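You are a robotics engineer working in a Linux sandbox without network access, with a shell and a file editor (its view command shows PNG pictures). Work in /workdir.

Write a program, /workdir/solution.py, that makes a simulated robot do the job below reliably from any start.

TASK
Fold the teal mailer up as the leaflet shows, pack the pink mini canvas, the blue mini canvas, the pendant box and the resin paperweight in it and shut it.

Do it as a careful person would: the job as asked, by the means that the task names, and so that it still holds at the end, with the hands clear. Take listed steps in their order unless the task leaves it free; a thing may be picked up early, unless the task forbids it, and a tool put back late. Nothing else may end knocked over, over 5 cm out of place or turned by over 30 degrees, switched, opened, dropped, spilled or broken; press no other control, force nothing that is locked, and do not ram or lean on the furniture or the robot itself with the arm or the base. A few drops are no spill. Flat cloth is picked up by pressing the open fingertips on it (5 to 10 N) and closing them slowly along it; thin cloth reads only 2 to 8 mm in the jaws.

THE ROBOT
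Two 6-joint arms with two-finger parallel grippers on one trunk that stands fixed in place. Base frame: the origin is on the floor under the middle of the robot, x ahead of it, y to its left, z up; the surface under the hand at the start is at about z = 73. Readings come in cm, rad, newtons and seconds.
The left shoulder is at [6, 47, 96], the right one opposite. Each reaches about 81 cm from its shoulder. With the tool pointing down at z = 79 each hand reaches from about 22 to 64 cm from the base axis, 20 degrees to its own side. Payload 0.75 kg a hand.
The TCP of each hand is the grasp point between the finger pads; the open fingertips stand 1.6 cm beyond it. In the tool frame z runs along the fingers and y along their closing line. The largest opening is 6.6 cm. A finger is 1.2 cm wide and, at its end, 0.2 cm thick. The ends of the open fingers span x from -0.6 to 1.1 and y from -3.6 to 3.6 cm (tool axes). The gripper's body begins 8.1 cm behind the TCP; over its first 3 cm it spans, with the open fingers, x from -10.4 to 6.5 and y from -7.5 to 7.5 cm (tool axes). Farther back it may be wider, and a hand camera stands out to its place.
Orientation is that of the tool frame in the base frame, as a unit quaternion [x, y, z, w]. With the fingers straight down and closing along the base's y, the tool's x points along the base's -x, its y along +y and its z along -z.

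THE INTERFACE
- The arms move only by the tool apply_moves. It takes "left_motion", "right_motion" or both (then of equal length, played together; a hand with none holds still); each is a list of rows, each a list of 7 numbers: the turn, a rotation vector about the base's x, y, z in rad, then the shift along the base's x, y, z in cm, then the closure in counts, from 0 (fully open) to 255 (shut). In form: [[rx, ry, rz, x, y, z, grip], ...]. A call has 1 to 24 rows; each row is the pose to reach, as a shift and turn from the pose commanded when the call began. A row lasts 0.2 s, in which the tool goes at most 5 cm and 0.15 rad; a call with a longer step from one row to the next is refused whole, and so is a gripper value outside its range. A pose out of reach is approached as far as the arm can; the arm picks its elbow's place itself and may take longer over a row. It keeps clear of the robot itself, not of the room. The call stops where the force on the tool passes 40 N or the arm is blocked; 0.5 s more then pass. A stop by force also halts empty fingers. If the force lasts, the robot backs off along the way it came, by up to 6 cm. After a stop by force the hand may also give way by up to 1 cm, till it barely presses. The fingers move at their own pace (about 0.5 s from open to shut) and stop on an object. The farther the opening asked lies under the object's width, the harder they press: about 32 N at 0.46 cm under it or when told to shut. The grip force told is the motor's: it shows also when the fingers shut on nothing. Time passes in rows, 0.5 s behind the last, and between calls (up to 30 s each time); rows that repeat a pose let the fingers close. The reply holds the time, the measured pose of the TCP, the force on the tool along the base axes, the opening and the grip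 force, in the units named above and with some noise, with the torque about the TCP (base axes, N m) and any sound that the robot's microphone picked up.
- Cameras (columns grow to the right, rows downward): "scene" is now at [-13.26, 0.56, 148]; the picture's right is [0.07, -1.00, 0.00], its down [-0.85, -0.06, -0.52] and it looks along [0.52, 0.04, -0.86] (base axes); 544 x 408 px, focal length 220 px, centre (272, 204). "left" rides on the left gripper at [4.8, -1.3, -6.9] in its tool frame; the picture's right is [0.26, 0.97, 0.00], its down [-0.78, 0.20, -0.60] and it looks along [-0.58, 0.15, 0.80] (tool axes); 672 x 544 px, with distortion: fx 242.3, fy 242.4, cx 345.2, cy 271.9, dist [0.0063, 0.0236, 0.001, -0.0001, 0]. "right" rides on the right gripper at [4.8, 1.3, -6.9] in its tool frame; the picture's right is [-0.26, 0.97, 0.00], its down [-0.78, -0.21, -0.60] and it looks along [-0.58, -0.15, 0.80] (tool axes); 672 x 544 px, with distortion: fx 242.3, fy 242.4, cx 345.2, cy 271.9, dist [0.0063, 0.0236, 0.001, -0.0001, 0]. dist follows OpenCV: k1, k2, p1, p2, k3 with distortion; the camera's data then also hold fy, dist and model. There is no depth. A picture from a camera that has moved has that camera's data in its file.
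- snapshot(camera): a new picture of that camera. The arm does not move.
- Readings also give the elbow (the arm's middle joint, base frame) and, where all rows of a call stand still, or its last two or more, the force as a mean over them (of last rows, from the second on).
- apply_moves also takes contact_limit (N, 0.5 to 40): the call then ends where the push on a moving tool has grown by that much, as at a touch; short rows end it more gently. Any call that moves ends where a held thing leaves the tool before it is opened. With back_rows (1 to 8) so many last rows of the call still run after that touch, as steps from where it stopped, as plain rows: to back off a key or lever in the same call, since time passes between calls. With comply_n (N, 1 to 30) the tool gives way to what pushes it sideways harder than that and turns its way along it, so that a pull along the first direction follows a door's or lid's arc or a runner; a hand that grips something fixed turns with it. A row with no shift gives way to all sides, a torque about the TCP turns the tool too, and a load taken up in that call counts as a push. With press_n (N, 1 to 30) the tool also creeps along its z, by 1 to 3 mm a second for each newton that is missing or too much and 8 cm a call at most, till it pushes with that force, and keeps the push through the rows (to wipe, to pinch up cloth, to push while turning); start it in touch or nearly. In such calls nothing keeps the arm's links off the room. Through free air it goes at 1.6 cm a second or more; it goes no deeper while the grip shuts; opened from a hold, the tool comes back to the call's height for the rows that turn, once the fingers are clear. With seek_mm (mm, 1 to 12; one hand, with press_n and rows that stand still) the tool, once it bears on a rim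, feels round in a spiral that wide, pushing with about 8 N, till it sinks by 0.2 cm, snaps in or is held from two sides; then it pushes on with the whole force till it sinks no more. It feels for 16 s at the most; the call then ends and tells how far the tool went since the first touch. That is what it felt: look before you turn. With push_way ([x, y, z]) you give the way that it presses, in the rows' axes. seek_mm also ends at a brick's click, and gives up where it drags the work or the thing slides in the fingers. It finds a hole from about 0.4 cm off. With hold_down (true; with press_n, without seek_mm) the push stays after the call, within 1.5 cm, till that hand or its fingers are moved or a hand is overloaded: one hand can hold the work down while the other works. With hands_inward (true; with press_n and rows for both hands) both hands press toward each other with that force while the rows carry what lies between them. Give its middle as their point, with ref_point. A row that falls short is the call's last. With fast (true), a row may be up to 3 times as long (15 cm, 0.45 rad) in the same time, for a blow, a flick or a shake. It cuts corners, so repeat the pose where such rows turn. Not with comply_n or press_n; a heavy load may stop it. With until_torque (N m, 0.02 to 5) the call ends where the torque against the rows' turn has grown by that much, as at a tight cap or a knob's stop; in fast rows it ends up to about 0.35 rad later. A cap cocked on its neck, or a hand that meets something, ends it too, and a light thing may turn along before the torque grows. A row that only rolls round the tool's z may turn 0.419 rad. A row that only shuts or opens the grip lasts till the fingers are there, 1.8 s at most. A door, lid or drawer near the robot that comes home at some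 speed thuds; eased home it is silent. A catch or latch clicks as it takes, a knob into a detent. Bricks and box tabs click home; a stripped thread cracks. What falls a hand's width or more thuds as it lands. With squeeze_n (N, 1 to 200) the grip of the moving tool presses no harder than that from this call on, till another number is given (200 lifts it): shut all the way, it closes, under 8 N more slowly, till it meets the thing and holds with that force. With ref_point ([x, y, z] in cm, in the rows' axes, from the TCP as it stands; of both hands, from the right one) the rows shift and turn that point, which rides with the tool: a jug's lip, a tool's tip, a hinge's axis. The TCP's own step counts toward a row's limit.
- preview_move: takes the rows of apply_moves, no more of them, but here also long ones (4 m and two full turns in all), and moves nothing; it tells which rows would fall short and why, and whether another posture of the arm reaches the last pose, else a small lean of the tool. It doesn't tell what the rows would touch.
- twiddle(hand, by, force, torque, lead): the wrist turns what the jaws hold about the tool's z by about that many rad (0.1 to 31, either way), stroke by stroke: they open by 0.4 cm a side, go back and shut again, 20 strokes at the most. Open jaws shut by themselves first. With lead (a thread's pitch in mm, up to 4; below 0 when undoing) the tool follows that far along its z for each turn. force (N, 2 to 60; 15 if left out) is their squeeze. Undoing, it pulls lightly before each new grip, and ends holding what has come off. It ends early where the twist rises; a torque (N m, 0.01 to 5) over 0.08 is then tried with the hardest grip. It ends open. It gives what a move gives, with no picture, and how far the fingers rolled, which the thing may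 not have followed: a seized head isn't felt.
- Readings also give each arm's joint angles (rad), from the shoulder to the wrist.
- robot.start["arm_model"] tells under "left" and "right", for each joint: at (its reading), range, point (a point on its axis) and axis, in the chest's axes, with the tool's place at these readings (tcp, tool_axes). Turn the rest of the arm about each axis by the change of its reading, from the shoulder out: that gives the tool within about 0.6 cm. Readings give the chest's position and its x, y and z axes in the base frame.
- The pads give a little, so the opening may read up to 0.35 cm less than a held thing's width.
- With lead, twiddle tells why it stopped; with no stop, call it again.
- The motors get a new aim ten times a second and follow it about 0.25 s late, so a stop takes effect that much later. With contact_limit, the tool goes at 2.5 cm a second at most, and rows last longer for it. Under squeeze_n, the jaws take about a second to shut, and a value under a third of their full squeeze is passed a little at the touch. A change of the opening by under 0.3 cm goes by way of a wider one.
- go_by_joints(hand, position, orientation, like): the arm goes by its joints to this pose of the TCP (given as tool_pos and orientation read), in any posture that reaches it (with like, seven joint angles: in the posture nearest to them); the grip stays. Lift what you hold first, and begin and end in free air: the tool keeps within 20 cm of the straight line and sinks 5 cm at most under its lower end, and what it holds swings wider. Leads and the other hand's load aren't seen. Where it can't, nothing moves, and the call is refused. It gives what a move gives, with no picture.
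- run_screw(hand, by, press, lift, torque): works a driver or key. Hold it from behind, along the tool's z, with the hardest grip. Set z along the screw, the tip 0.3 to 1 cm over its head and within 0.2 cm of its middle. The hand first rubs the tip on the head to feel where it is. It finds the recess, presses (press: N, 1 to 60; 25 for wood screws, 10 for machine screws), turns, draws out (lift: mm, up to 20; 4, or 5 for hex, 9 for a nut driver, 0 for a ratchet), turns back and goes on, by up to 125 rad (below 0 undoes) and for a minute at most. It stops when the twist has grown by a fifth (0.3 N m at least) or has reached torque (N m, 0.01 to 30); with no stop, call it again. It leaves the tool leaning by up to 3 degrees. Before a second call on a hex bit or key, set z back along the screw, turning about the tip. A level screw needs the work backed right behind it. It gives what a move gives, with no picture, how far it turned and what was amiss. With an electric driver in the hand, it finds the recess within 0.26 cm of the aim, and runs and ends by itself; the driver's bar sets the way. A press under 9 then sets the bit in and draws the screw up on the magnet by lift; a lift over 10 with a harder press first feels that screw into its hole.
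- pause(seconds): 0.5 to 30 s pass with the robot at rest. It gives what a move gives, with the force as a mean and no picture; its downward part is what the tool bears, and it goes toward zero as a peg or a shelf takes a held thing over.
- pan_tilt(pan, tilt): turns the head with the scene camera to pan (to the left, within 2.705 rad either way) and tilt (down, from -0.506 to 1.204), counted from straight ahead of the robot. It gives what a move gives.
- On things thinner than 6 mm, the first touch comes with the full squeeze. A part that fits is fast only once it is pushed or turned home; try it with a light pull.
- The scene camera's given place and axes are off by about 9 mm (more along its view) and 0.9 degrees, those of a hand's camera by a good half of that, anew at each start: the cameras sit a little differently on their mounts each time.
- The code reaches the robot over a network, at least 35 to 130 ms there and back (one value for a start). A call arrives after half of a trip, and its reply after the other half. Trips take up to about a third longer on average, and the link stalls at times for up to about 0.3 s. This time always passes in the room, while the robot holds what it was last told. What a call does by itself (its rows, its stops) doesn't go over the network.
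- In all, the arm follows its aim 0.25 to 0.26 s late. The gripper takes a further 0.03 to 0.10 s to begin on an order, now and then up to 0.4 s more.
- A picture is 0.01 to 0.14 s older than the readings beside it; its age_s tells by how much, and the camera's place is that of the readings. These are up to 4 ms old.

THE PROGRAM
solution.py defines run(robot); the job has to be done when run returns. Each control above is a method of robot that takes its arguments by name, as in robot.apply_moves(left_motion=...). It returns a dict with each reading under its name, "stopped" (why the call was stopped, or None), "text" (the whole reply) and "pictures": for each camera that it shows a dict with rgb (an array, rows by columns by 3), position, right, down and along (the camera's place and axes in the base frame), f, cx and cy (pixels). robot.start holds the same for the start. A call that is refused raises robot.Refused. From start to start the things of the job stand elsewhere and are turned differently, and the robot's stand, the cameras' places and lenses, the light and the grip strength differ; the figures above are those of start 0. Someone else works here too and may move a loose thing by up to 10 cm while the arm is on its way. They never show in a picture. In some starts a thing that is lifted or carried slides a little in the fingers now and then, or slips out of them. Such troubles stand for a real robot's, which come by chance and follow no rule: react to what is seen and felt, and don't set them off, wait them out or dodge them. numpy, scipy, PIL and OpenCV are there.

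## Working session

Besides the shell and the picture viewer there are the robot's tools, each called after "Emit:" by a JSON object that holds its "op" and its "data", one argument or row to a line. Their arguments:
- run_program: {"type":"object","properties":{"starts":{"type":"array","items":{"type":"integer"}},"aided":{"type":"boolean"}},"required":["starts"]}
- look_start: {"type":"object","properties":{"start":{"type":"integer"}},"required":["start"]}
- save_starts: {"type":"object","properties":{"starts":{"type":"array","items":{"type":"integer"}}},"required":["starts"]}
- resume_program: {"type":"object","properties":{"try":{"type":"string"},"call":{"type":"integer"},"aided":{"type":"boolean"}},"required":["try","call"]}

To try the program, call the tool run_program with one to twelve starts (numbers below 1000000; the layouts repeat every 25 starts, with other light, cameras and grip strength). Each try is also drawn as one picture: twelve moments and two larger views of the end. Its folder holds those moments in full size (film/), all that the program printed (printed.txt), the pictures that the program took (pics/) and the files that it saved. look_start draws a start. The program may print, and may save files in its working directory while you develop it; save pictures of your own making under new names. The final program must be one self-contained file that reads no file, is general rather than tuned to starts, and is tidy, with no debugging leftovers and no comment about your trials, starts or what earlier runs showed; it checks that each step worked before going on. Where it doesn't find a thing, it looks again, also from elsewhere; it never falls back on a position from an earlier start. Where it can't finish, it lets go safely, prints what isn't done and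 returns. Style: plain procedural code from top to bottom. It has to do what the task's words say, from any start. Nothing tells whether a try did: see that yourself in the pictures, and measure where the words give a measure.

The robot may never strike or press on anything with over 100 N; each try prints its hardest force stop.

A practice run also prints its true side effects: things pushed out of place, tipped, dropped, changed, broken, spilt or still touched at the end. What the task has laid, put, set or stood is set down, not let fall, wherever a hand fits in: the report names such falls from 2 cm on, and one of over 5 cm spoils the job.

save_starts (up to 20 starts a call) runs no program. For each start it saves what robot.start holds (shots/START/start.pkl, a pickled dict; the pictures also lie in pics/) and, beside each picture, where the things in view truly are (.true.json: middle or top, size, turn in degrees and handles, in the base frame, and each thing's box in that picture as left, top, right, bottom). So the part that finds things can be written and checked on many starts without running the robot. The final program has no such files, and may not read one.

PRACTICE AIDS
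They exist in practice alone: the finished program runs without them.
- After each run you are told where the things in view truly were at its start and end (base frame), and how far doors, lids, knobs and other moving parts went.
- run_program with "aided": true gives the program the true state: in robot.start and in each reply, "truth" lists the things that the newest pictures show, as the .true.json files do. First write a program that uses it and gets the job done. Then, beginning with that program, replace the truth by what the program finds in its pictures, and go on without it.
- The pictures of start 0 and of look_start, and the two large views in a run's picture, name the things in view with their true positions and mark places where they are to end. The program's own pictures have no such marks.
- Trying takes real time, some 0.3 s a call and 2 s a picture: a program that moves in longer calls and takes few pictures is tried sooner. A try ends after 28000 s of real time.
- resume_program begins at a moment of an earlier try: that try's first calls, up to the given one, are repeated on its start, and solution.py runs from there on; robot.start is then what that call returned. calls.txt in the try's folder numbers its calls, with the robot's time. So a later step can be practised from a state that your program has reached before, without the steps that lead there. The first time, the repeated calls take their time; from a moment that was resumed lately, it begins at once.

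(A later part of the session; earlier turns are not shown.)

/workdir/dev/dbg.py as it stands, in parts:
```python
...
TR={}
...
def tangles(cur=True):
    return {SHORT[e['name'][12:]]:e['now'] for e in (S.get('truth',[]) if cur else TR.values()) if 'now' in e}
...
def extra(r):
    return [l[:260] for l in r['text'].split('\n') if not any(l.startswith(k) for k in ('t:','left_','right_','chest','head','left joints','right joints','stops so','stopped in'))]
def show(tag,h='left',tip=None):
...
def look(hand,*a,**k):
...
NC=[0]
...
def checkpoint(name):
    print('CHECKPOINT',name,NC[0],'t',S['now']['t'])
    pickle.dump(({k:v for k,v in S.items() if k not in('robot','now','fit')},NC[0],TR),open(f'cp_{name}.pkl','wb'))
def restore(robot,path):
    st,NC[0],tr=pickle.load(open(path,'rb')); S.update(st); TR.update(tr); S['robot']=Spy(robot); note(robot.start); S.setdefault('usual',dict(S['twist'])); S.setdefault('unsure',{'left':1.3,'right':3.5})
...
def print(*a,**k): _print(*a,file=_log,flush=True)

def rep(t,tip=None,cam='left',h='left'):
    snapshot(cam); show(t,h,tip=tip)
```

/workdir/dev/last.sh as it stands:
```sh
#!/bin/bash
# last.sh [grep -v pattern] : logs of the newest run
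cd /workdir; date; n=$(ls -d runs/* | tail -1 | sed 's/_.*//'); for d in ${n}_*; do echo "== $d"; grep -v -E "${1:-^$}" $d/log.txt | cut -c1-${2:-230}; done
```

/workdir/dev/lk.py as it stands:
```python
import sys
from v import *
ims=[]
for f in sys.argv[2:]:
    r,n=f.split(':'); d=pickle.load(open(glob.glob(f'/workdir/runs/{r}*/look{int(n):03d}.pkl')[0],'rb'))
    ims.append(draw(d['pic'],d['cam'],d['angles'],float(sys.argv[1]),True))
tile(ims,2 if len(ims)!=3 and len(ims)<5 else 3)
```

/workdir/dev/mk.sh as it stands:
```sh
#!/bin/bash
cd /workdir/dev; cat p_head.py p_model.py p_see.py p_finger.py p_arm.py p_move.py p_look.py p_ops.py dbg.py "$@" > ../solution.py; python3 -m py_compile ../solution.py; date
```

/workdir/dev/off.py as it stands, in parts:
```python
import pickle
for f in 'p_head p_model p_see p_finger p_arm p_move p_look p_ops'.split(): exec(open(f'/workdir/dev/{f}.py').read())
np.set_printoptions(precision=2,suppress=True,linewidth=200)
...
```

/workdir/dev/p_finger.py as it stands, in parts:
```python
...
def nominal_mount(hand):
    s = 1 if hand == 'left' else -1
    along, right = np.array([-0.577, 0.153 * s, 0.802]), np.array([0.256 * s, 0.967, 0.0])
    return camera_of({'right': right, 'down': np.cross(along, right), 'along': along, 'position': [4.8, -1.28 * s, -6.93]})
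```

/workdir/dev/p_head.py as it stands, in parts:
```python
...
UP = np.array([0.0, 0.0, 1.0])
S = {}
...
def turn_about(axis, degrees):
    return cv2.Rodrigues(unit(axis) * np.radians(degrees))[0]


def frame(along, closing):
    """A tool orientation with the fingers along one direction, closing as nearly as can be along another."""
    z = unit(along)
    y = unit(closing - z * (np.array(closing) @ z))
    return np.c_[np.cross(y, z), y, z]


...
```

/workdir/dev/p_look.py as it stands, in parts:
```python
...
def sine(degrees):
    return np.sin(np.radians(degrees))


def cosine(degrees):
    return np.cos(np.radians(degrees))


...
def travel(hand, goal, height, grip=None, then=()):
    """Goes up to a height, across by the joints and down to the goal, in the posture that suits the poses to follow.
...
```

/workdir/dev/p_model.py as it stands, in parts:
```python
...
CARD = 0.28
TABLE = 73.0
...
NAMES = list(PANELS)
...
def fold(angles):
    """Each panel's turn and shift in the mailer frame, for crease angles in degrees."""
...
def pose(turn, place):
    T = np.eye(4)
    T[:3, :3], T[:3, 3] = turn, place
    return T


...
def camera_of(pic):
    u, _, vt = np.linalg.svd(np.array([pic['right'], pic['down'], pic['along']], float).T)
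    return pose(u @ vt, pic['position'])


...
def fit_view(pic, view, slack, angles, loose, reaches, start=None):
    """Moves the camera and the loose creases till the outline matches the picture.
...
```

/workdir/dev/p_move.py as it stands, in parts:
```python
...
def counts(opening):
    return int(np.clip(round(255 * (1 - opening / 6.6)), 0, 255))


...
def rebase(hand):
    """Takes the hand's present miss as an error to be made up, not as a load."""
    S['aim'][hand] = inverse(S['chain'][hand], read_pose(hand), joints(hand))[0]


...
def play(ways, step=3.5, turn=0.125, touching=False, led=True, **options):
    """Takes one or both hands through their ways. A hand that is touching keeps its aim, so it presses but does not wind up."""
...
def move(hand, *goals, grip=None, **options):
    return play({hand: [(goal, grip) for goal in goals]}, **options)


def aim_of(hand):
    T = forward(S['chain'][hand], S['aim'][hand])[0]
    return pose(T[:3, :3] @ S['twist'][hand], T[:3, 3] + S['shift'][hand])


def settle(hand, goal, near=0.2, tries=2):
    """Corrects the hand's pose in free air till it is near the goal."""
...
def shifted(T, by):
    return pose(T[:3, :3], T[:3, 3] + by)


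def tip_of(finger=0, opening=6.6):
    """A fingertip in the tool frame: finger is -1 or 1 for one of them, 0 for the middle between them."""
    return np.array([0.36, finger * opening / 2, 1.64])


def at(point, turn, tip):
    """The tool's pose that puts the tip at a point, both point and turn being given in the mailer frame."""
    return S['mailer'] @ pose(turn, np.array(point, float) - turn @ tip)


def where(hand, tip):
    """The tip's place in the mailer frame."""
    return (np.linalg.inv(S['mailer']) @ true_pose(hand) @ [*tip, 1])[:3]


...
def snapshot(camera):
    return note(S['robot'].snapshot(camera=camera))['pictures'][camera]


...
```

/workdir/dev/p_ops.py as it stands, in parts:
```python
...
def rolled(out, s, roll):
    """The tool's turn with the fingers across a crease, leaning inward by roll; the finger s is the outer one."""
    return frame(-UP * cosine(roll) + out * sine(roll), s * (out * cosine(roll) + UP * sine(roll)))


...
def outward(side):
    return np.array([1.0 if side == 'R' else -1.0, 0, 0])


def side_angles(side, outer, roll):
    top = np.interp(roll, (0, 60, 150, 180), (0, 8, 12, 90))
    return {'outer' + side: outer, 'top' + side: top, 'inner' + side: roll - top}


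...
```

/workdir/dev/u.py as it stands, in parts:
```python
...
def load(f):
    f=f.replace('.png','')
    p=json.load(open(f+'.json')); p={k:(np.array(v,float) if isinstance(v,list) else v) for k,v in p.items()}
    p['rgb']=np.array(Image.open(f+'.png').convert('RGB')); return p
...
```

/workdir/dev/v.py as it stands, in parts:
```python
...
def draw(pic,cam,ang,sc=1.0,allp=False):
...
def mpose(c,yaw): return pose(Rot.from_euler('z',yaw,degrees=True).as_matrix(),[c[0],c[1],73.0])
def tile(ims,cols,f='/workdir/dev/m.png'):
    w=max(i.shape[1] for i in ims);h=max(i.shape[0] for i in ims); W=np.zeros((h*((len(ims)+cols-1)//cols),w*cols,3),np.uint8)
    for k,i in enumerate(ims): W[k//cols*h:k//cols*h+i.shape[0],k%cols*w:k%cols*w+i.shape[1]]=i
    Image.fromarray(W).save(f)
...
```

Emit:
{"op": "resume_program", "data": {
  "try": "069_start14",
  "call": 308,
  "aided": true
}}

```text
start 14: the program ran to its end; ended at 607 s after 66 calls; force stops 0; side effects: mailer lid is still touched; mailer right dust is still touched; mailer left inner is still touched; picture: runs/072_start14/film.png
truly, at the start (base frame, cm): teal mailer middle [38.6, 31.0, 73.1], turned -27.0 degrees; pink mini canvas middle [28.1, -7.0, 74.9], turned -15.0 degrees; teal mailer inside top [38.8, 31.3, 73.3], turned -27.0 degrees; blue mini canvas middle [36.0, -9.1, 74.9], turned -22.0 degrees; pendant box middle [31.6, 3.4, 75.0], turned -25.0 degrees; resin paperweight middle [39.5, 1.3, 75.0], turned -19.0 degrees; order board middle [33.8, -2.6, 73.5], turned -19.0 degrees; teal mailer left outer wall middle [27.3, 36.8, 73.1], turned to -0.0 degrees (shut 90.0, open 0.0); teal mailer back wall middle [42.6, 38.8, 73.1], turned to -0.0 degrees (shut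 90.0, open 0.0); teal mailer front wall middle [34.6, 23.2, 73.1], turned to 0.0 degrees (shut 90.0, open 0.0); teal mailer left wall top middle [24.4, 38.3, 73.1], turned to -0.0 degrees (shut 90.0, open 0.0); teal mailer left back ear middle [31.8, 44.2, 73.1], turned to 0.0 degrees (shut 90.0, open 0.0); teal mailer left front ear middle [23.9, 28.8, 73.1], turned to -0.0 degrees (shut 90.0, open 0.0); teal mailer left inner wall middle [21.6, 39.7, 73.1], turned to 0.0 degrees (shut 90.0, open 0.0); teal mailer right outer wall middle [50.0, 25.2, 73.1], turned to -0.0 degrees (shut 90.0, open 0.0); teal mailer lid middle [46.6, 46.5, 73.1], turned to -0.0 degrees (shut 90.0, open 0.0)
truly, at the end (base frame, cm): teal mailer middle [43.0, 28.1, 73.7], turned -127.0 degrees; pink mini canvas middle [28.1, -7.0, 74.9], turned -15.0 degrees; teal mailer inside top [43.4, 27.9, 73.9], turned -127.0 degrees; blue mini canvas middle [36.0, -9.1, 74.9], turned -22.0 degrees; pendant box middle [31.6, 3.4, 75.0], turned -25.0 degrees; resin paperweight middle [39.5, 1.3, 75.0], turned -19.0 degrees; teal mailer left back ear middle [51.6, 33.4, 77.1], turned to 89.3 degrees (shut 90.0, open 0.0); teal mailer right lid wing middle [42.0, 14.7, 84.7], turned to 5.2 degrees (shut 90.0, open 0.0); teal mailer left outer wall middle [49.0, 35.8, 77.1], turned to 88.8 degrees (shut 90.0, open 0.0); teal mailer left inner wall middle [48.1, 34.7, 77.2], turned to 77.5 degrees (shut 90.0, open 0.0); teal mailer left wall top middle [48.8, 35.4, 80.0], turned to 87.2 degrees (shut 90.0, open 0.0); teal mailer left front ear middle [46.0, 37.6, 77.2], turned to 89.4 degrees (shut 90.0, open 0.0); teal mailer left lid wing middle [55.3, 31.7, 85.6], turned to -0.9 degrees (shut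 90.0, open 0.0); teal mailer back wall middle [47.9, 24.2, 76.5], turned to 84.3 degrees (shut 90.0, open 0.0); teal mailer lid middle [48.7, 23.2, 85.0], turned to -1.4 degrees (shut 90.0, open 0.0); teal mailer right wall top middle [37.2, 20.3, 79.1], turned to 83.2 degrees (shut 90.0, open 0.0)
truly, parts that move: teal mailer left outer wall turns from 90 (shut) to 0 (open) degrees: -0 at the start, -0 to 90.5 on the way, 88.8 at the end; teal mailer back wall turns from 90 (shut) to 0 (open) degrees: -0 at the start, -0 to 85.9 on the way, 84.3 at the end; teal mailer front wall turns from 90 (shut) to 0 (open) degrees: 0 at the start, 0 to 87.4 on the way, 87.4 at the end; teal mailer left wall top turns from 90 (shut) to 0 (open) degrees: -0 at the start, -0 to 93.4 on the way, 87.2 at the end; teal mailer left back ear turns from 90 (shut) to 0 (open) degrees: 0 at the start, 0 to 91 on the way, 89.3 at the end; teal mailer left front ear turns from 90 (shut) to 0 (open) degrees: -0 at the start, -0 to 91.4 on the way, 89.4 at the end; teal mailer left inner wall turns from 90 (shut) to 0 (open) degrees: 0 at the start, 0 to 77.5 on the way, 77.5 at the end; teal mailer right outer wall turns from 90 (shut) to 0 (open) degrees: -0 at the start, -0 to 90.4 on the way, 89.5 at the end
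```

```bash
/workdir/dev/last.sh '^$' 260
```

```text
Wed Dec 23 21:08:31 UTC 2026
== runs/072_start14
   TEXT 308 ['taken']
   TEXT 315 ['taken']
315 look0 l ok 61/157 err [-0.19 -0.15] -0.0 front=83(84) tw[ 1.3 -4.   0.5] sh[-0.  -0.   0.2] 0.2s
318 taken l [-2.5 -6.3  3. ] F[15. -8.  0.] w0.2 | [41.8, 28.3, 73.2] y92 t0 back=86 bearR=90 fearL=78 fearR=90 front=84 innerR=96 outerL=27 topR=83
   TEXT 323 ['taken']
323 look1 l ok 74/152 err [0.43 0.37] -0.8 front=89(87) tw[-0.4 -0.3  0.1] sh[-0. -0.  0.] 0.2s
carry True
   TEXT 324 ['taken']
324 turned l [-2.  -6.7  8.9] F[11. -5. -6.] w4.0 | [41.6, 28.4, 73.1] y-130 t0 back=86 bearL=76 fearL=79 fearR=90 front=87 innerR=96 outerL=27 topR=83
travel True
   TEXT 327 ['taken']
327 look2 l ok 120/206 err [-0.04  0.17] 0.2 front=91 lid=0(0) back=85 outerL=27(27) tw[-3.2  1.9  0.6] sh[0.  0.  0.4] 0.2s
CHECKPOINT station2 327 t 567.3
  joints 329 right [ 66.  26.   0.  88.  92. -13. -81.] -> [ 66.  26.   0.  89.  93. -12. -82.] t 568.4 571.1
travel True
   TEXT 333 ['taken']
333 look3 r FAIL 24/239 err [-0.04  0.17] 0.2 lid=-2 back=82 tw[ 1.5 -1.1 -6.5] sh[-0.  0.  0.] 0.1s
twist [0. 0. 0.] [0. 0. 0.] 1
   TEXT 338 ['taken']
338 wing r [ 8.6  7.  12.8] F[ -8. -11.  12.] w0.2 | [43.4, 27.3, 73.4] y-130 t2 back=86 bearR=90 innerR=96 outerR=90 topR=83 wingR=3
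CHECKPOINT anchored2 338 t 578.9
   TEXT 341 ['taken']
   TEXT 342 ['taken']
342 65 [-14.9   0.7   8.5] F[17.  2. -6.] R[-6. -8. 10.] w0.00 | [43.4, 27.3, 73.3] y-130 t2 bearL=84.5 fearL=85.7 innerL=4.2 lid=-0.0 outerL=60.4 topL=4.8 topR=83.3 wingL=-0.9
   TEXT 344 ['taken']
   TEXT 345 ['taken']
345 b165 [-8.7  2.1  6.7] F[6. 6. 5.] R[-4. -8.  9.] w0.00 | [41.7, 27.2, 73.3] y-122 t2 bearL=90.1 fearL=90.1 innerL=2.5 lid=-0.0 outerL=90.4 topL=6.2 topR=83.3 wingL=-0.9
   TEXT 347 ['taken']
   TEXT 348 ['taken']
348 over [-8.7  2.4  6.5] F[-8.  2.  5.] R[-3. -8.  8.] w5.18 | [40.6, 27.1, 74.0] y-117 t8 bearL=90.5 fearL=90.6 innerL=9.5 lid=5.1 outerL=90.5 topL=44.4 topR=83.2 wingL=-0.9
CHECKPOINT held2 348 t 586.9
   TEXT 350 ['taken']
   TEXT 351 ['taken']
351 44 [-8.3  2.8  4.1] F[ 2. -2.  7.] R[-2. -6.  7.] w3.86 | [40.6, 27.2, 73.6] y-117 t5 back=84.8 bearL=89.4 fearL=89.4 innerL=63.5 lid=1.8 outerL=88.8 topL=93.4 topR=83.2 wingL=-0.9
   TEXT 353 ['taken']
   TEXT 354 ['taken']
354 88 [-8.3  3.7  3.3] F[-16.  -9.  15.] R[-2. -4.  5.] w1.98 | [41.6, 27.4, 73.2] y-122 t0 back=84.8 bearL=89.4 fearL=89.4 innerL=68.8 lid=-2.8 outerL=89.0 topL=93.2 topR=83.2 wingL=-0.9
   TEXT 357 ['taken']
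   TEXT 358 ['taken']
358 pitched [-8.2  5.1  3. ] F[ -4. -11.  14.] R[-1. -1.  5.] w2.05 | [42.7, 27.5, 73.2] y-127 t0 back=84.8 bearL=89.4 fearL=89.4 innerL=69.4 lid=-2.4 outerL=88.9 topL=92.8 topR=83.2 wingL=-0.9
CHECKPOINT pitchedL 358 t 597.6
   TEXT 360 ['taken']
   TEXT 361 ['taken']
361 low 1.7 [-8.2  5.3  2.9] F[ -5. -13.  15.] R[-2. -1.  6.] w2.38 | [42.8, 27.5, 73.1] y-128 t0 back=84.7 bearL=89.4 fearL=89.4 innerL=69.8 lid=-2.5 outerL=88.9 topL=92.5 topR=83.2 wingL=-0.9
   TEXT 363 ['taken']
   TEXT 364 ['taken']
364 low 1.0 [-8.2  5.5  2.5] F[ -4. -13.  19.] R[0. 1. 5.] w2.71 | [42.9, 27.5, 73.1] y-128 t0 back=84.7 bearL=89.4 fearL=89.4 innerL=70.1 lid=-2.5 outerL=88.9 topL=92.3 topR=83.2 wingL=-0.9
   TEXT 366 ['taken']
   TEXT 367 ['taken']
367 slid [-7.9  5.5  2.5] F[ -6. -13.  21.] R[0. 0. 4.] w1.98 | [42.9, 27.5, 73.1] y-128 t0 back=84.6 bearL=89.4 fearL=89.4 innerL=72.4 lid=-2.5 outerL=88.9 topL=90.8 topR=83.2 wingL=-0.9
   TEXT 369 ['taken']
   TEXT 370 ['taken']
370 opened [-8.   5.2  2. ] F[ -4. -12.  12.] R[0. 2. 4.] w2.44 | [43.0, 27.5, 73.1] y-128 t0 back=84.4 bearL=89.3 fearL=89.4 innerL=76.4 lid=-2.3 outerL=88.8 topL=88.0 topR=83.2 wingL=-0.9
   TEXT 372 ['taken']
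   TEXT 373 ['taken']
373 deeper [-8.1  5.4  1.9] F[-19. -10.  25.] R[1. 4. 3.] w2.48 | [43.1, 27.5, 73.1] y-129 t0 back=84.4 bearL=89.3 fearL=89.4 innerL=76.7 lid=-2.2 outerL=88.8 topL=87.8 topR=83.2 wingL=-0.9
CHECKPOINT homeL 374 t 606.5
```

```bash
cd /workdir/dev; sed -i "s/'stops so','stopped in')/'stops so','stopped in','taken')/" dbg.py; ls ../runs/072_start14/pics | tr '\n' ' '; cat mont.py
```

```text
352_scene.json 352_scene.png 359_left.json 359_left.png 367_left.json 367_left.png 368_scene.json 368_scene.png 371_left.json 371_left.png 377_right.json 377_right.png 382_scene.json 382_scene.png 385_right.json 385_right.png 386_left.json 386_left.png 388_right.json 388_right.png 389_left.json 389_left.png 391_right.json 391_right.png 392_left.json 392_left.png 394_right.json 394_right.png 395_left.json 395_left.png 397_right.json 397_right.png 398_left.json 398_left.png 401_right.json 401_right.png 402_left.json 402_left.png 404_right.json 404_right.png 405_left.json 405_left.png 407_right.json 407_right.png 408_left.json 408_left.png 410_right.json 410_right.png 411_left.json 411_left.png 413_right.json 413_right.png 414_left.json 414_left.png 416_right.json 416_right.png 417_left.json 417_left.png import sys,glob
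from PIL import Image, ImageDraw
# usage: mont.py cols scale files...
cols=int(sys.argv[1]); sc=float(sys.argv[2]); fs=sys.argv[3:]
ims=[]
for f in fs:
    im=Image.open(f).convert('RGB')
    if ('left' in f.split('/')[-1] or 'right' in f.split('/')[-1]): im=im.rotate(180)
    im=im.resize((int(im.width*sc),int(im.height*sc)),Image.LANCZOS); ImageDraw.Draw(im).text((3,3),f.split('/')[-1],fill=(255,255,0)); ims.append(im)
w=max(i.width for i in ims);h=max(i.height for i in ims)
W=Image.new('RGB',(w*cols,h*((len(ims)+cols-1)//cols)))
for i,im in enumerate(ims): W.paste(im,(i%cols*w,i//cols*h))
W.save('/workdir/dev/m.png')
```

```bash
cd /workdir/runs/072_start14/pics; python3 /workdir/dev/mont.py 3 0.8 371_left.png 377_right.png 386_left.png 389_left.png 392_left.png 395_left.png 398_left.png 408_left.png 407_right.png
```

```text
(no output)
```

View /workdir/dev/m.png

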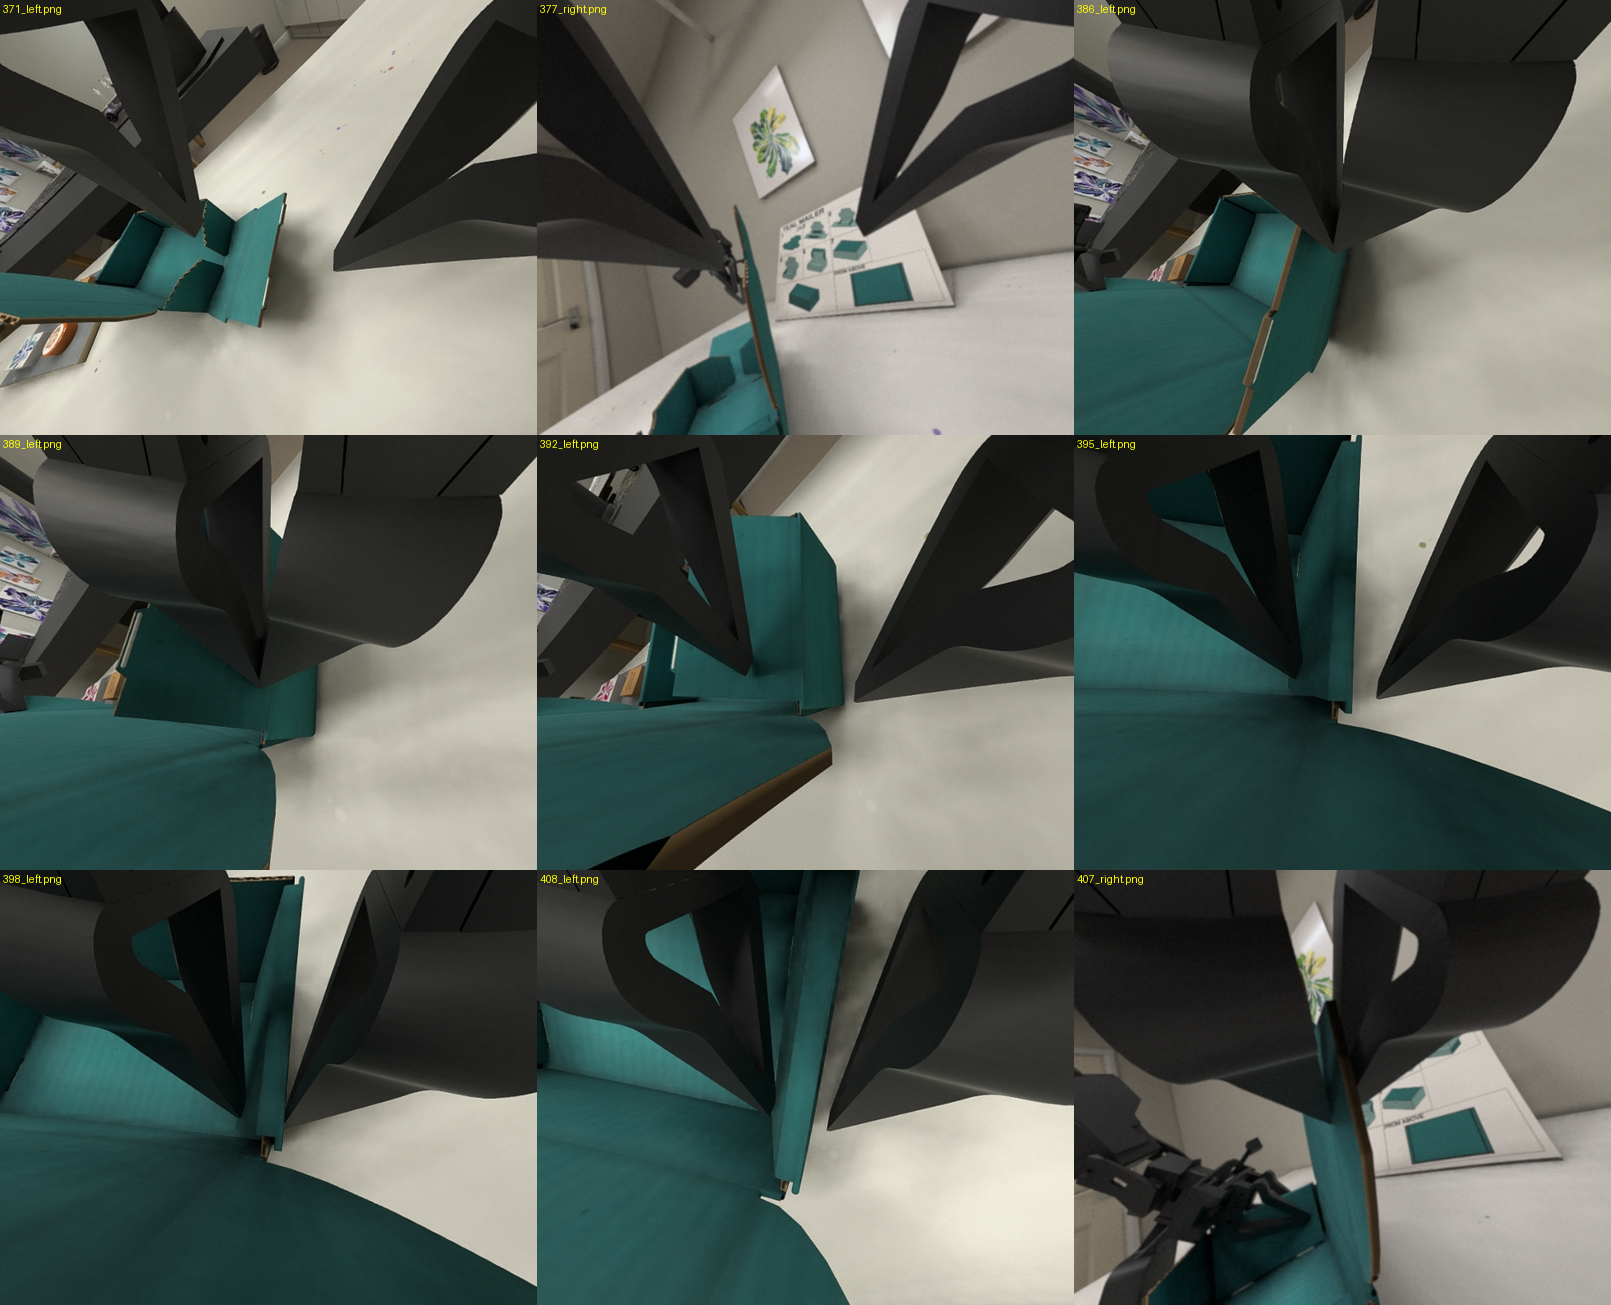

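```bash
cd /workdir/dev; cat > p_side.py <<'E'


# ---------------------------------------------------------------- the side walls
def pitched(out, lean, pitch):
    """The tool's turn across a side wall, with its camera toward the lid and its wrist pitched toward the front."""
    return rolled(out, int(out[0]), lean) @ turn_about([0, 1, 0], pitch)


def corner(finger=0, opening=6.6):
    return np.array([-0.2, finger * opening / 2, 1.64])


def on_wing(side, gap=0.0):
    turns, shifts = fold(S['angles'])
    k, out = NAMES.index('lid'), outward(side)
    away = out * cosine(24) + np.array([0, sine(24), 0])
    return at(turns[k] @ (np.array([8.9 * out[0], 18.5, 0]) + gap * away) + shifts[k], turns[k] @ frame(-away, -out[0] * UP), tip_of())


def hold_lid(side):
    travel('right', on_wing(side, 9), TABLE + 24, grip=0, then=[on_wing(side)])
    settle('right', on_wing(side, 9))
    look('right', {'back': 1, 'lid': 1}, 0.2)
    move('right', on_wing(side, 7), on_wing(side))
    settle('right', on_wing(side))
    move('right', *[on_wing(side)] * 3, grip=255, squeeze_n=200, touching=True)
    S['held'] = np.linalg.inv(S['mailer']) @ aim_of('right'), S['angles']['back'], S['mailer']


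def lean_lid(to):
    grasp, start, M = S['held']
    turn = turn_about([1, 0, 0], to - start)
    crease = np.array([0, 5.9, CARD / 2])
    S['angles']['back'] = to
    move('right', shifted(M @ pose(turn, crease - turn @ crease) @ grasp, -0.8 * UP), touching=True, turn=0.06)


def leave_lid():
    move('right', aim_of('right'), aim_of('right'), grip=0, squeeze_n=200, touching=True)
    rebase('right')
    T = aim_of('right')
    move('right', shifted(T, -9 * T[:3, 2]), shifted(T, -14 * T[:3, 2] + 5 * UP))


def by_side(side, x, y, z, lean, pitch=28, w=0.0):
    """The tool's pose and grip that put the inner fingertip at a point beside a side wall."""
    out = outward(side)
    return at(out * x + [0, y, z], pitched(out, lean, pitch), corner(-int(out[0]), w)), counts(w)


def astride(side, z, pitch, y=4.2):
    return at(outward(side) * 9.55 + [0, y, z], pitched(outward(side), 0, pitch), corner())


def side_start(side):
    return by_side(side, 22.5, 2.5, 11, -27, 10)[0]


def raise_side(side):
    start = S['angles']['outer' + side]

    def under(a):
        return by_side(side, 9.3 + 12.2 * cosine(a), 2.5 + a / 50, max(12.2 * sine(a) - 2.4, 1.0), -25 - a / 10, 10 + a / 5)

    def round_top(d):
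        return by_side(side, 9.82 + 2.3 * cosine(d) + 0.25 * sine(d), 4, 5.96 + 2.3 * sine(d) - 0.25 * cosine(d), -32)

    play({'left': [by_side(side, 22.5, 2.5, 8, -27, 10), by_side(side, 22.3, 2.5, max(12.2 * sine(start) - 3.2, 1.0), -27, 10)]})
    play({'left': [under(a) for a in np.linspace(start, 65, 6)]}, step=2, touching=True); both('65',side=side)
    play({'left': [round_top(d) for d in (90, 110, 130, 150, 165)]}, step=1.2, touching=True); both('b165',side=side)
    play({'left': [by_side(side, 7, 4, 7.4, -20, w=3), by_side(side, 5.8, 4, 7.5, -20, w=5.2), by_side(side, 5.8, 4, 7.5, -28, w=5.2)]}, step=0.7, turn=0.08, touching=True); both('over',side=side)


def straddle(side, steps):
    def across(t, lean):
        x, z = 9.14 - 3.6 * cosine(t) - 0.2 * sine(t), 5.96 - 3.6 * sine(t) + 0.2 * cosine(t)
        w = (9.9 - x) / cosine(lean) if lean < 0 else (9.9 - x) * cosine(lean) + (5.96 - z) * sine(lean)
        return by_side(side, x, 4, z, lean, w=w)

    play({'left': [across(*a) for a in steps]}, touching=True, squeeze_n=14, step=0.5, turn=0.06)
    both('%d' % steps[-1][0],side=side)
E
cat >> dbg.py <<'E'
def both(t,tip=None,side='L'):
    a={}
    if S['grip']['right']>200: snapshot('right'); a=tangles()
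    snapshot('left'); a.update(tangles()); r=S['now']; m=TR['teal mailer']
    print(f"{NC[0]} {t} {where('left',corner() if tip is None else tip).round(1)} F{np.array(r['left_ft_force']).round(0)} R{np.array(r['right_ft_force']).round(0)} w{r['left_grip_width']:.2f} | {m['centre']} y{m['yaw']:.0f} t{m['tilt']:.0f}",' '.join(f'{k}={v:.1f}' for k,v in sorted(a.items()) if k in('front','back','lid') or k[-1]==side))
E
python3 - <<'E'
s=open('p_ops.py').read()
s=s[:s.index('def side_angles')].rstrip()+'\n'
open('p_ops.py','w').write(s)
E
sed -i 's/p_ops.py dbg.py/p_ops.py p_side.py dbg.py/' mk.sh; sed -i "s/p_look p_ops'/p_look p_ops p_side'/" off.py
cat > k8.py <<'E'
def run(robot):
    restore(robot,'/workdir/runs/072_start14/cp_station2.pkl'); side='L'
    S['angles'].update(front=87)
    move('left',side_start(side))
    hold_lid('R'); lean_lid(S['angles']['back']); rep('wing',cam='scene',h='right')
    look('left', {'outerL': 4, 'back': 2,'lid':2}, 1)
    checkpoint('anchored2')
    raise_side('L'); checkpoint('held2')
    straddle(side,((-20,-28),(-20,-28),(-10,-20),(0,-12),(10,-4),(20,4),(32,9),(44,12)))
    straddle(side,((56,12),(68,10),(78,7),(86,3)))
    leave_lid(); both('free')
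    move('left', astride(side,2.0,32), touching=True, step=0.5, turn=0.05); both('low')
    checkpoint('astride2')
    move('left', *[aim_of('left')] * 5, grip=255, squeeze_n=200, touching=True); both('hard')
    move('left', *[aim_of('left')] * 2, grip=255, squeeze_n=4, touching=True); both('soft')
    for z, pitch in ((2.2,40),(1.7, 45), (1.0, 47)):
        move('left', astride(side,z, pitch), astride(side,z, pitch), touching=True, step=0.5, turn=0.05)
    both('low')
    move('left', *[aim_of('left')] * 5, grip=255, squeeze_n=22, touching=True); both('slid',side=side)
    move('left', *[aim_of('left')] * 4, grip=counts(2.2), squeeze_n=200, touching=True); both('opened',side=side)
    move('left', astride(side,2.5, 40), touching=True); rebase('left'); both('off'); checkpoint('homeL')
E
./mk.sh k8.py
```

```text
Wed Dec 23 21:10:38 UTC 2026
```

Emit:
{"op": "resume_program", "data": {
  "try": "072_start14",
  "call": 327,
  "aided": true
}}

```text
start 14: the program ran to its end; ended at 609 s after 48 calls; force stops 0; side effects: mailer left side is still touched; mailer left inner is still touched; picture: runs/073_start14/film.png
truly, at the start (base frame, cm): teal mailer middle [38.6, 31.0, 73.1], turned -27.0 degrees; pink mini canvas middle [28.1, -7.0, 74.9], turned -15.0 degrees; teal mailer inside top [38.8, 31.3, 73.3], turned -27.0 degrees; blue mini canvas middle [36.0, -9.1, 74.9], turned -22.0 degrees; pendant box middle [31.6, 3.4, 75.0], turned -25.0 degrees; resin paperweight middle [39.5, 1.3, 75.0], turned -19.0 degrees; order board middle [33.8, -2.6, 73.5], turned -19.0 degrees; teal mailer left outer wall middle [27.3, 36.8, 73.1], turned to -0.0 degrees (shut 90.0, open 0.0); teal mailer back wall middle [42.6, 38.8, 73.1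], turned to -0.0 degrees (shut 90.0, open 0.0); teal mailer front wall middle [34.6, 23.2, 73.1], turned to 0.0 degrees (shut 90.0, open 0.0); teal mailer left wall top middle [24.4, 38.3, 73.1], turned to -0.0 degrees (shut 90.0, open 0.0); teal mailer left back ear middle [31.8, 44.2, 73.1], turned to 0.0 degrees (shut 90.0, open 0.0); teal mailer left front ear middle [23.9, 28.8, 73.1], turned to -0.0 degrees (shut 90.0, open 0.0); teal mailer left inner wall middle [21.6, 39.7, 73.1], turned to 0.0 degrees (shut 90.0, open 0.0); teal mailer right outer wall middle [50.0, 25.2, 73.1], turned to -0.0 degrees (shut 90.0, open 0.0); teal mailer lid middle [46.6, 46.5, 73.1], turned to -0.0 degrees (shut 90.0, open 0.0)
truly, at the end (base frame, cm): teal mailer middle [45.6, 28.2, 74.0], turned -128.0 degrees; pink mini canvas middle [28.1, -7.0, 74.9], turned -15.0 degrees; teal mailer inside top [45.9, 27.9, 74.1], turned -128.0 degrees; blue mini canvas middle [36.0, -9.1, 74.9], turned -22.0 degrees; pendant box middle [31.6, 3.4, 75.0], turned -25.0 degrees; resin paperweight middle [39.5, 1.3, 75.0], turned -19.0 degrees; teal mailer left back ear middle [54.1, 33.2, 77.8], turned to 89.3 degrees (shut 90.0, open 0.0); teal mailer left inner wall middle [50.6, 34.6, 77.9], turned to 81.7 degrees (shut 90.0, open 0.0); teal mailer left outer wall middle [51.5, 35.7, 77.8], turned to 88.8 degrees (shut 90.0, open 0.0); teal mailer left wall top middle [51.2, 35.3, 80.7], turned to 83.0 degrees (shut 90.0, open 0.0); teal mailer back wall middle [50.3, 24.1, 76.9], turned to 83.9 degrees (shut 90.0, open 0.0); teal mailer left lid wing middle [57.3, 31.4, 86.5], turned to -0.9 degrees (shut 90.0, open 0.0); teal mailer front wall middle [40.7, 31.8, 76.9], turned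 to 86.6 degrees (shut 90.0, open 0.0); teal mailer lid middle [50.6, 23.0, 85.4], turned to -0.5 degrees (shut 90.0, open 0.0); teal mailer right lid wing middle [43.9, 14.5, 84.6], turned to -0.4 degrees (shut 90.0, open 0.0); teal mailer right inner wall middle [39.8, 20.9, 76.2], turned to 96.0 degrees (shut 90.0, open 0.0)
truly, parts that move: teal mailer left outer wall turns from 90 (shut) to 0 (open) degrees: -0 at the start, -0 to 90.5 on the way, 88.8 at the end; teal mailer back wall turns from 90 (shut) to 0 (open) degrees: -0 at the start, -0 to 85.9 on the way, 83.9 at the end; teal mailer front wall turns from 90 (shut) to 0 (open) degrees: 0 at the start, 0 to 87.4 on the way, 86.6 at the end; teal mailer left wall top turns from 90 (shut) to 0 (open) degrees: -0 at the start, -0 to 87.8 on the way, 83 at the end; teal mailer left back ear turns from 90 (shut) to 0 (open) degrees: 0 at the start, 0 to 90.1 on the way, 89.3 at the end; teal mailer left front ear turns from 90 (shut) to 0 (open) degrees: -0 at the start, -0 to 90.1 on the way, 89.4 at the end; teal mailer left inner wall turns from 90 (shut) to 0 (open) degrees: 0 at the start, 0 to 88.9 on the way, 81.7 at the end; teal mailer right outer wall turns from 90 (shut) to 0 (open) degrees: -0 at the start, -0 to 90.4 on the way, 89.5 at the end
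```

```bash
/workdir/dev/last.sh '^$' 260
```

```text
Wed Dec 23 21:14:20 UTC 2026
== runs/073_start14
  joints 330 right [ 67.  26.   0.  89.  91. -13. 100.] -> [ 66.  26.   0.  90.  90. -12. 101.] t 568.9 570.9
334 look0 r FAIL 30/238 err [-0.04  0.17] 0.2 lid=0 back=85 tw[ 0.7 -0.8  3.7] sh[-0.  -0.1 -0. ] 0.1s
339 wing r [ 8.7  6.8 12.9] F[-6. -9. 10.] w0.2 | [43.3, 27.4, 73.5] y-132 t4 bearR=90 fearR=90 innerR=96 outerR=90 topR=83
340 look1 l ok 74/210 err [ 0.15 -0.18] 0.8 lid=1(-0) back=85 outerL=26 tw[-2.3  2.7  1.7] sh[-0.1  0.   0. ] 0.1s
CHECKPOINT anchored2 340 t 577.8
344 65 [-14.9   3.8   8.6] F[19.  3. -6.] R[-6. -8. 10.] w0.00 | [43.4, 27.4, 73.5] y-132 t4 bearL=84.5 fearL=85.6 innerL=3.9 lid=0.8 outerL=59.7 topL=4.5 wingL=-0.9
347 b165 [-8.8  4.   7.3] F[6. 4. 6.] R[-4. -9. 10.] w0.00 | [43.4, 27.5, 73.5] y-132 t3 bearL=90.1 fearL=90.1 innerL=8.4 lid=0.8 outerL=90.5 topL=13.5 wingL=-0.9
350 over [-8.6  4.   6.8] F[-12.   1.   5.] R[-4. -7.  9.] w5.15 | [43.4, 27.5, 73.5] y-132 t4 bearL=90.0 fearL=90.0 innerL=11.1 lid=1.0 outerL=90.4 topL=42.7 wingL=-0.9
CHECKPOINT held2 350 t 585.8
353 44 [-8.5  4.2  4.8] F[ 3. -3.  8.] R[-3. -3.  8.] w3.96 | [43.3, 27.5, 73.3] y-131 t1 back=83.9 bearL=89.1 fearL=89.2 innerL=50.3 outerL=87.5 topL=84.2 wingL=-0.9
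356 86 [-8.8  4.3  3.3] F[-17.  -1.  13.] R[-2. -2.  7.] w1.72 | [43.6, 27.5, 73.3] y-133 t1 back=83.9 bearL=89.3 fearL=89.4 innerL=76.7 lid=-1.5 outerL=88.8 topL=87.7 wingL=-0.9
359 free [-9.2  4.2  3.3] F[-8.  1.  9.] R[ 6. 12. -7.] w1.68 | [43.9, 27.8, 73.1] y-132 t0 back=83.9 bearL=89.3 fearL=89.4 front=86.7 innerL=77.2 lid=-1.2 outerL=88.8 topL=87.4 wingL=-0.9
361 low [-9.6  4.4  3.2] F[-3. -3. 11.] R[ 6. 13. -7.] w1.65 | [44.5, 27.7, 73.1] y-131 t0 back=83.9 bearL=89.3 fearL=89.4 front=86.7 innerL=77.9 lid=-0.9 outerL=88.8 topL=86.9 wingL=-0.9
CHECKPOINT astride2 361 t 597.0
363 hard [-9.6  4.3  3.2] F[-5. -0. 13.] R[ 5. 12. -5.] w1.52 | [44.4, 27.7, 73.1] y-131 t0 back=83.9 bearL=89.3 fearL=89.4 front=86.7 innerL=83.0 lid=-0.9 outerL=88.9 topL=83.5 wingL=-0.9
365 soft [-9.6  4.4  3.1] F[-0. -1. 12.] R[ 5. 11. -6.] w1.58 | [44.4, 27.7, 73.1] y-131 t0 back=83.9 bearL=89.3 fearL=89.4 front=86.7 innerL=83.3 lid=-0.9 outerL=88.8 topL=83.3 wingL=-0.9
369 low [-9.8  4.7  2.5] F[ 3. -3. 11.] R[ 4.  9. -6.] w1.72 | [45.2, 27.8, 73.1] y-128 t0 back=83.9 bearL=89.3 fearL=89.4 front=86.7 innerL=83.5 lid=-0.7 outerL=88.8 topL=83.1 wingL=-0.9
371 slid [-9.8  4.7  2.4] F[ 3. -2. 12.] R[ 4.  9. -6.] w1.58 | [45.2, 27.8, 73.1] y-128 t0 back=83.9 bearL=89.4 fearL=89.5 front=86.7 innerL=88.9 lid=-0.7 outerL=89.4 topL=79.1 wingL=-0.9
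373 opened [-9.7  4.3  1.7] F[ 2. -2.  4.] R[ 3.  8. -5.] w2.21 | [45.3, 28.0, 73.1] y-127 t0 back=83.9 bearL=89.3 fearL=89.4 front=86.7 innerL=82.5 lid=-0.6 outerL=88.7 topL=81.1 wingL=-0.9
375 off [-10.1   4.3   2.9] F[ 6.  1. -7.] R[ 3.  8. -5.] w2.21 | [45.6, 28.2, 74.0] y-128 t5 back=83.9 bearL=89.3 fearL=89.4 front=86.6 innerL=81.7 lid=-0.5 outerL=88.8 topL=83.0 wingL=-0.9
CHECKPOINT homeL 375 t 608.5
```

```bash
cd /workdir/dev; python3 lk.py 1.2 073:0 073:1; ls -la m.png; cat v.py | head -40
```

```text
-rw-r--r-- 1 agent agent 1151048 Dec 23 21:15 m.png
from u import *
exec(open('/workdir/dev/p_head.py').read())
exec(open('/workdir/dev/p_model.py').read())
exec(open('/workdir/dev/p_see.py').read())
def draw(pic,cam,ang,sc=1.0,allp=False):
    im=cv2.resize(pic['rgb'],None,fx=sc,fy=sc,interpolation=cv2.INTER_CUBIC)
    rim,uv,n=outline_in(pic,cam,ang); off,f=find_edges(channels(pic),uv,n,3)
    if allp:
        sh=fold(ang); P,al,face=rim_points(sh,cam[:3,3],RIM)
        for u in project(pic,cam,P): 
            if abs(u).max()<2000: cv2.circle(im,tuple(((u+.5)*sc).astype(int)),1,(80,80,255),-1)
    for u,o,ok in zip(uv,off,f): cv2.circle(im,tuple(((u+.5)*sc).astype(int)),1,(255,255,0) if ok and abs(o)<1.3 else (255,0,0),-1)
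    return im
def mpose(c,yaw): return pose(Rot.from_euler('z',yaw,degrees=True).as_matrix(),[c[0],c[1],73.0])
def tile(ims,cols,f='/workdir/dev/m.png'):
    w=max(i.shape[1] for i in ims);h=max(i.shape[0] for i in ims); W=np.zeros((h*((len(ims)+cols-1)//cols),w*cols,3),np.uint8)
    for k,i in enumerate(ims): W[k//cols*h:k//cols*h+i.shape[0],k%cols*w:k%cols*w+i.shape[1]]=i
    Image.fromarray(W).save(f)
exec(open('/workdir/dev/p_finger.py').read())
exec(open('/workdir/dev/p_arm.py').read())
def scat(x,y,c=None,title='',size=(320,300),line=False):
    im=np.full((size[1],size[0],3),255,np.uint8); x=np.array(x,float); y=np.array(y,float)
    def rng(a): lo,hi=min(a.min(),0),max(a.max(),0); m=(hi-lo)*.08+1e-6; return lo-m,hi+m
    (x0,x1),(y0,y1)=rng(x),rng(y); P=lambda a,b:(int((a-x0)/(x1-x0)*size[0]),int((y1-b)/(y1-y0)*size[1]))
    cv2.line(im,P(x0,0),P(x1,0),(160,160,160)); cv2.line(im,P(0,y0),P(0,y1),(160,160,160))
    for i in range(len(x)):
        col={-1:(0,0,255),0:(0,160,0),1:(255,0,0)}[0 if c is None else int(c[i])]; cv2.circle(im,P(x[i],y[i]),2,col,-1)
        if line and i: cv2.line(im,P(x[i-1],y[i-1]),P(x[i],y[i]),(200,200,200))
    cv2.putText(im,f'{title} x[{x.min():.2f},{x.max():.2f}] y[{y.min():.2f},{y.max():.2f}]',(2,12),0,0.42,(0,0,0)); im[:,-1]=0; im[-1]=0
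    return im
```

View /workdir/dev/m.png

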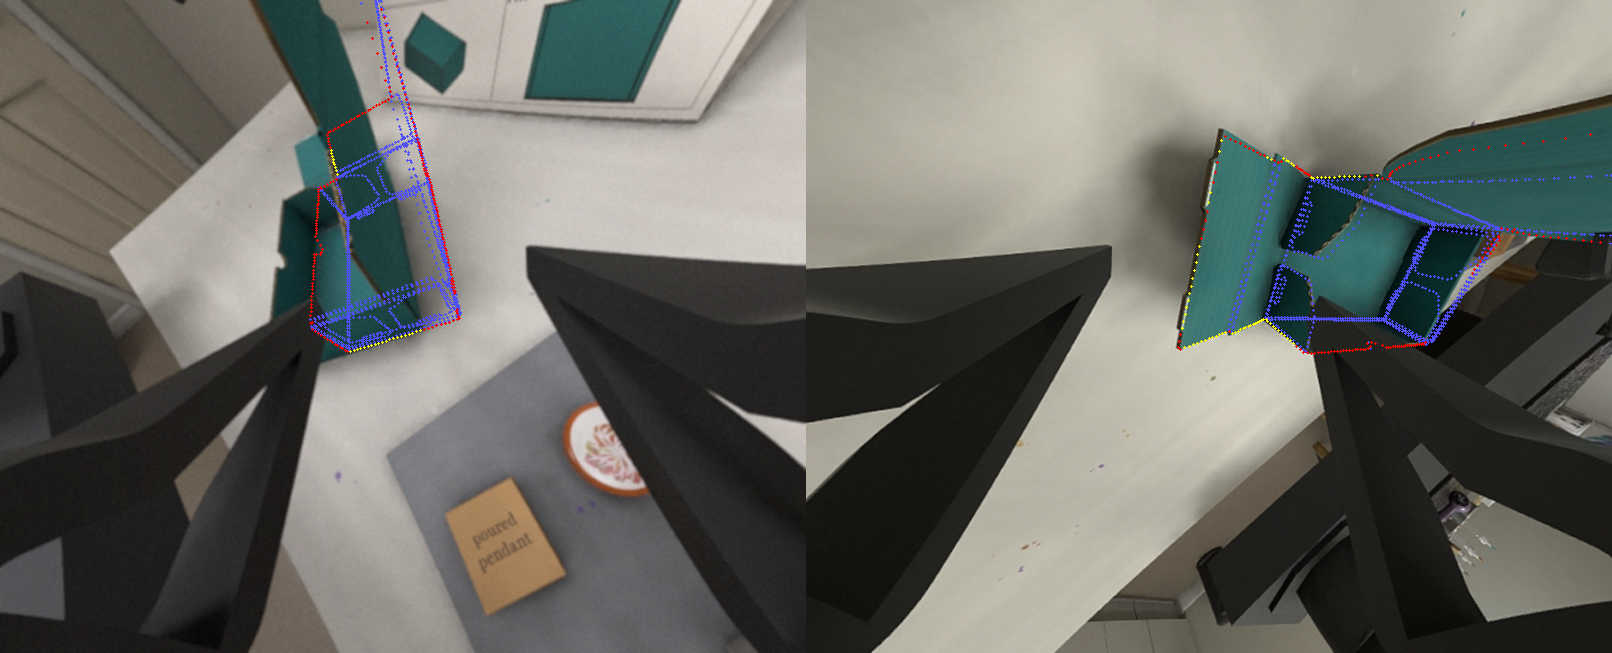

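```bash
cd /workdir/dev; cat > t24.py <<'E'
from v import *
import sys
np.set_printoptions(precision=2,suppress=True,linewidth=200)
st,_,tr=pickle.load(open('/workdir/runs/072_start14/cp_station2.pkl','rb'))
d=pickle.load(open('/workdir/runs/073_start14/look000.pkl','rb')); pic=d['pic']
M=mpose([41.6,28.4],-130); mount=st['mount']['right']
print('mount',mount, nominal_mount('right'))
given=np.linalg.inv(M)@camera_of(pic); print('given',given,'\nguess',d['guess'])
T=given@np.linalg.inv(mount)
best=None
for dx in (-3,-1.5,0,1.5,3):
  for r in (-6,0,6):
    view=lambda w: pose(T[:3,:3]@cv2.Rodrigues(w[:3])[0],T[:3,3]+w[3:])@mount
    w,a,m,t=fit_view(pic,view,[.1,.1,.1,2,2,2],d['before'],{},(40,28,18,12,8,5,3,3),np.array([0,0,np.radians(r),0,dx,0]))
    print(dx,r,np.degrees(w[:3]),w[3:],m,t)
    if best is None or m>best[0]: best=m,view(w)
tile([draw(pic,best[1],d['before'],1.2,True),draw(pic,given,d['before'],1.2,True)],2)
E
python3 t24.py; grep -h twist ../runs/06[5-9]*/log.txt
```

```text
mount [[-0.26 -0.78 -0.57  4.66]
 [ 0.97 -0.2  -0.16  1.08]
 [ 0.01 -0.59  0.81 -6.45]
 [ 0.    0.    0.    1.  ]] [[-0.26 -0.78 -0.58  4.8 ]
 [ 0.97 -0.21 -0.15  1.28]
 [ 0.   -0.6   0.8  -6.93]
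 [ 0.    0.    0.    1.  ]]
given [[ 0.1   0.87 -0.49 23.11]
 [ 0.94 -0.24 -0.23  9.04]
 [-0.32 -0.44 -0.84 23.74]
 [ 0.    0.    0.    1.  ]] 
guess [[ 0.1   0.86 -0.5  22.84]
 [ 0.94 -0.24 -0.23  8.85]
 [-0.32 -0.44 -0.84 23.4 ]
 [ 0.    0.    0.    1.  ]]
-3 -6 [-2.16  0.15  1.31] [ 1.71 -3.63  2.7 ] 33 254
-3 0 [-1.64  0.16  1.25] [ 1.64 -3.36  2.63] 34 255
-3 6 [-2.55  0.09  1.18] [ 1.69 -3.88  2.7 ] 33 256
-1.5 -6 [-2.17 -0.64  3.15] [-0.07  2.7  -0.26] 192 228
-1.5 0 [-2.41 -0.58  2.8 ] [-0.02  2.59 -0.13] 184 237
-1.5 6 [-2.16  0.35  3.2 ] [0.77 2.97 0.55] 106 243
0 -6 [-2.16 -0.65  3.14] [-0.07  2.71 -0.25] 192 228
0 0 [-2.16 -0.64  3.14] [-0.07  2.7  -0.25] 192 228
0 6 [-2.16 -0.64  3.15] [-0.07  2.7  -0.25] 192 228
1.5 -6 [-2.16 -0.65  3.14] [-0.07  2.71 -0.25] 192 228
1.5 0 [-2.16 -0.64  3.15] [-0.07  2.7  -0.25] 192 228
1.5 6 [-2.16 -0.64  3.14] [-0.07  2.7  -0.25] 192 228
3 -6 [-2.16 -0.64  3.15] [-0.07  2.7  -0.26] 192 228
3 0 [-2.17 -0.64  3.15] [-0.07  2.7  -0.26] 192 228
3 6 [-2.17 -0.64  3.15] [-0.07  2.7  -0.26] 192 228
twist [-4.49 -3.17  1.9 ] [1.66 0.12 0.41] 1
twist [-3.35 -2.99  2.92] [1.34 0.17 0.32] 1
```

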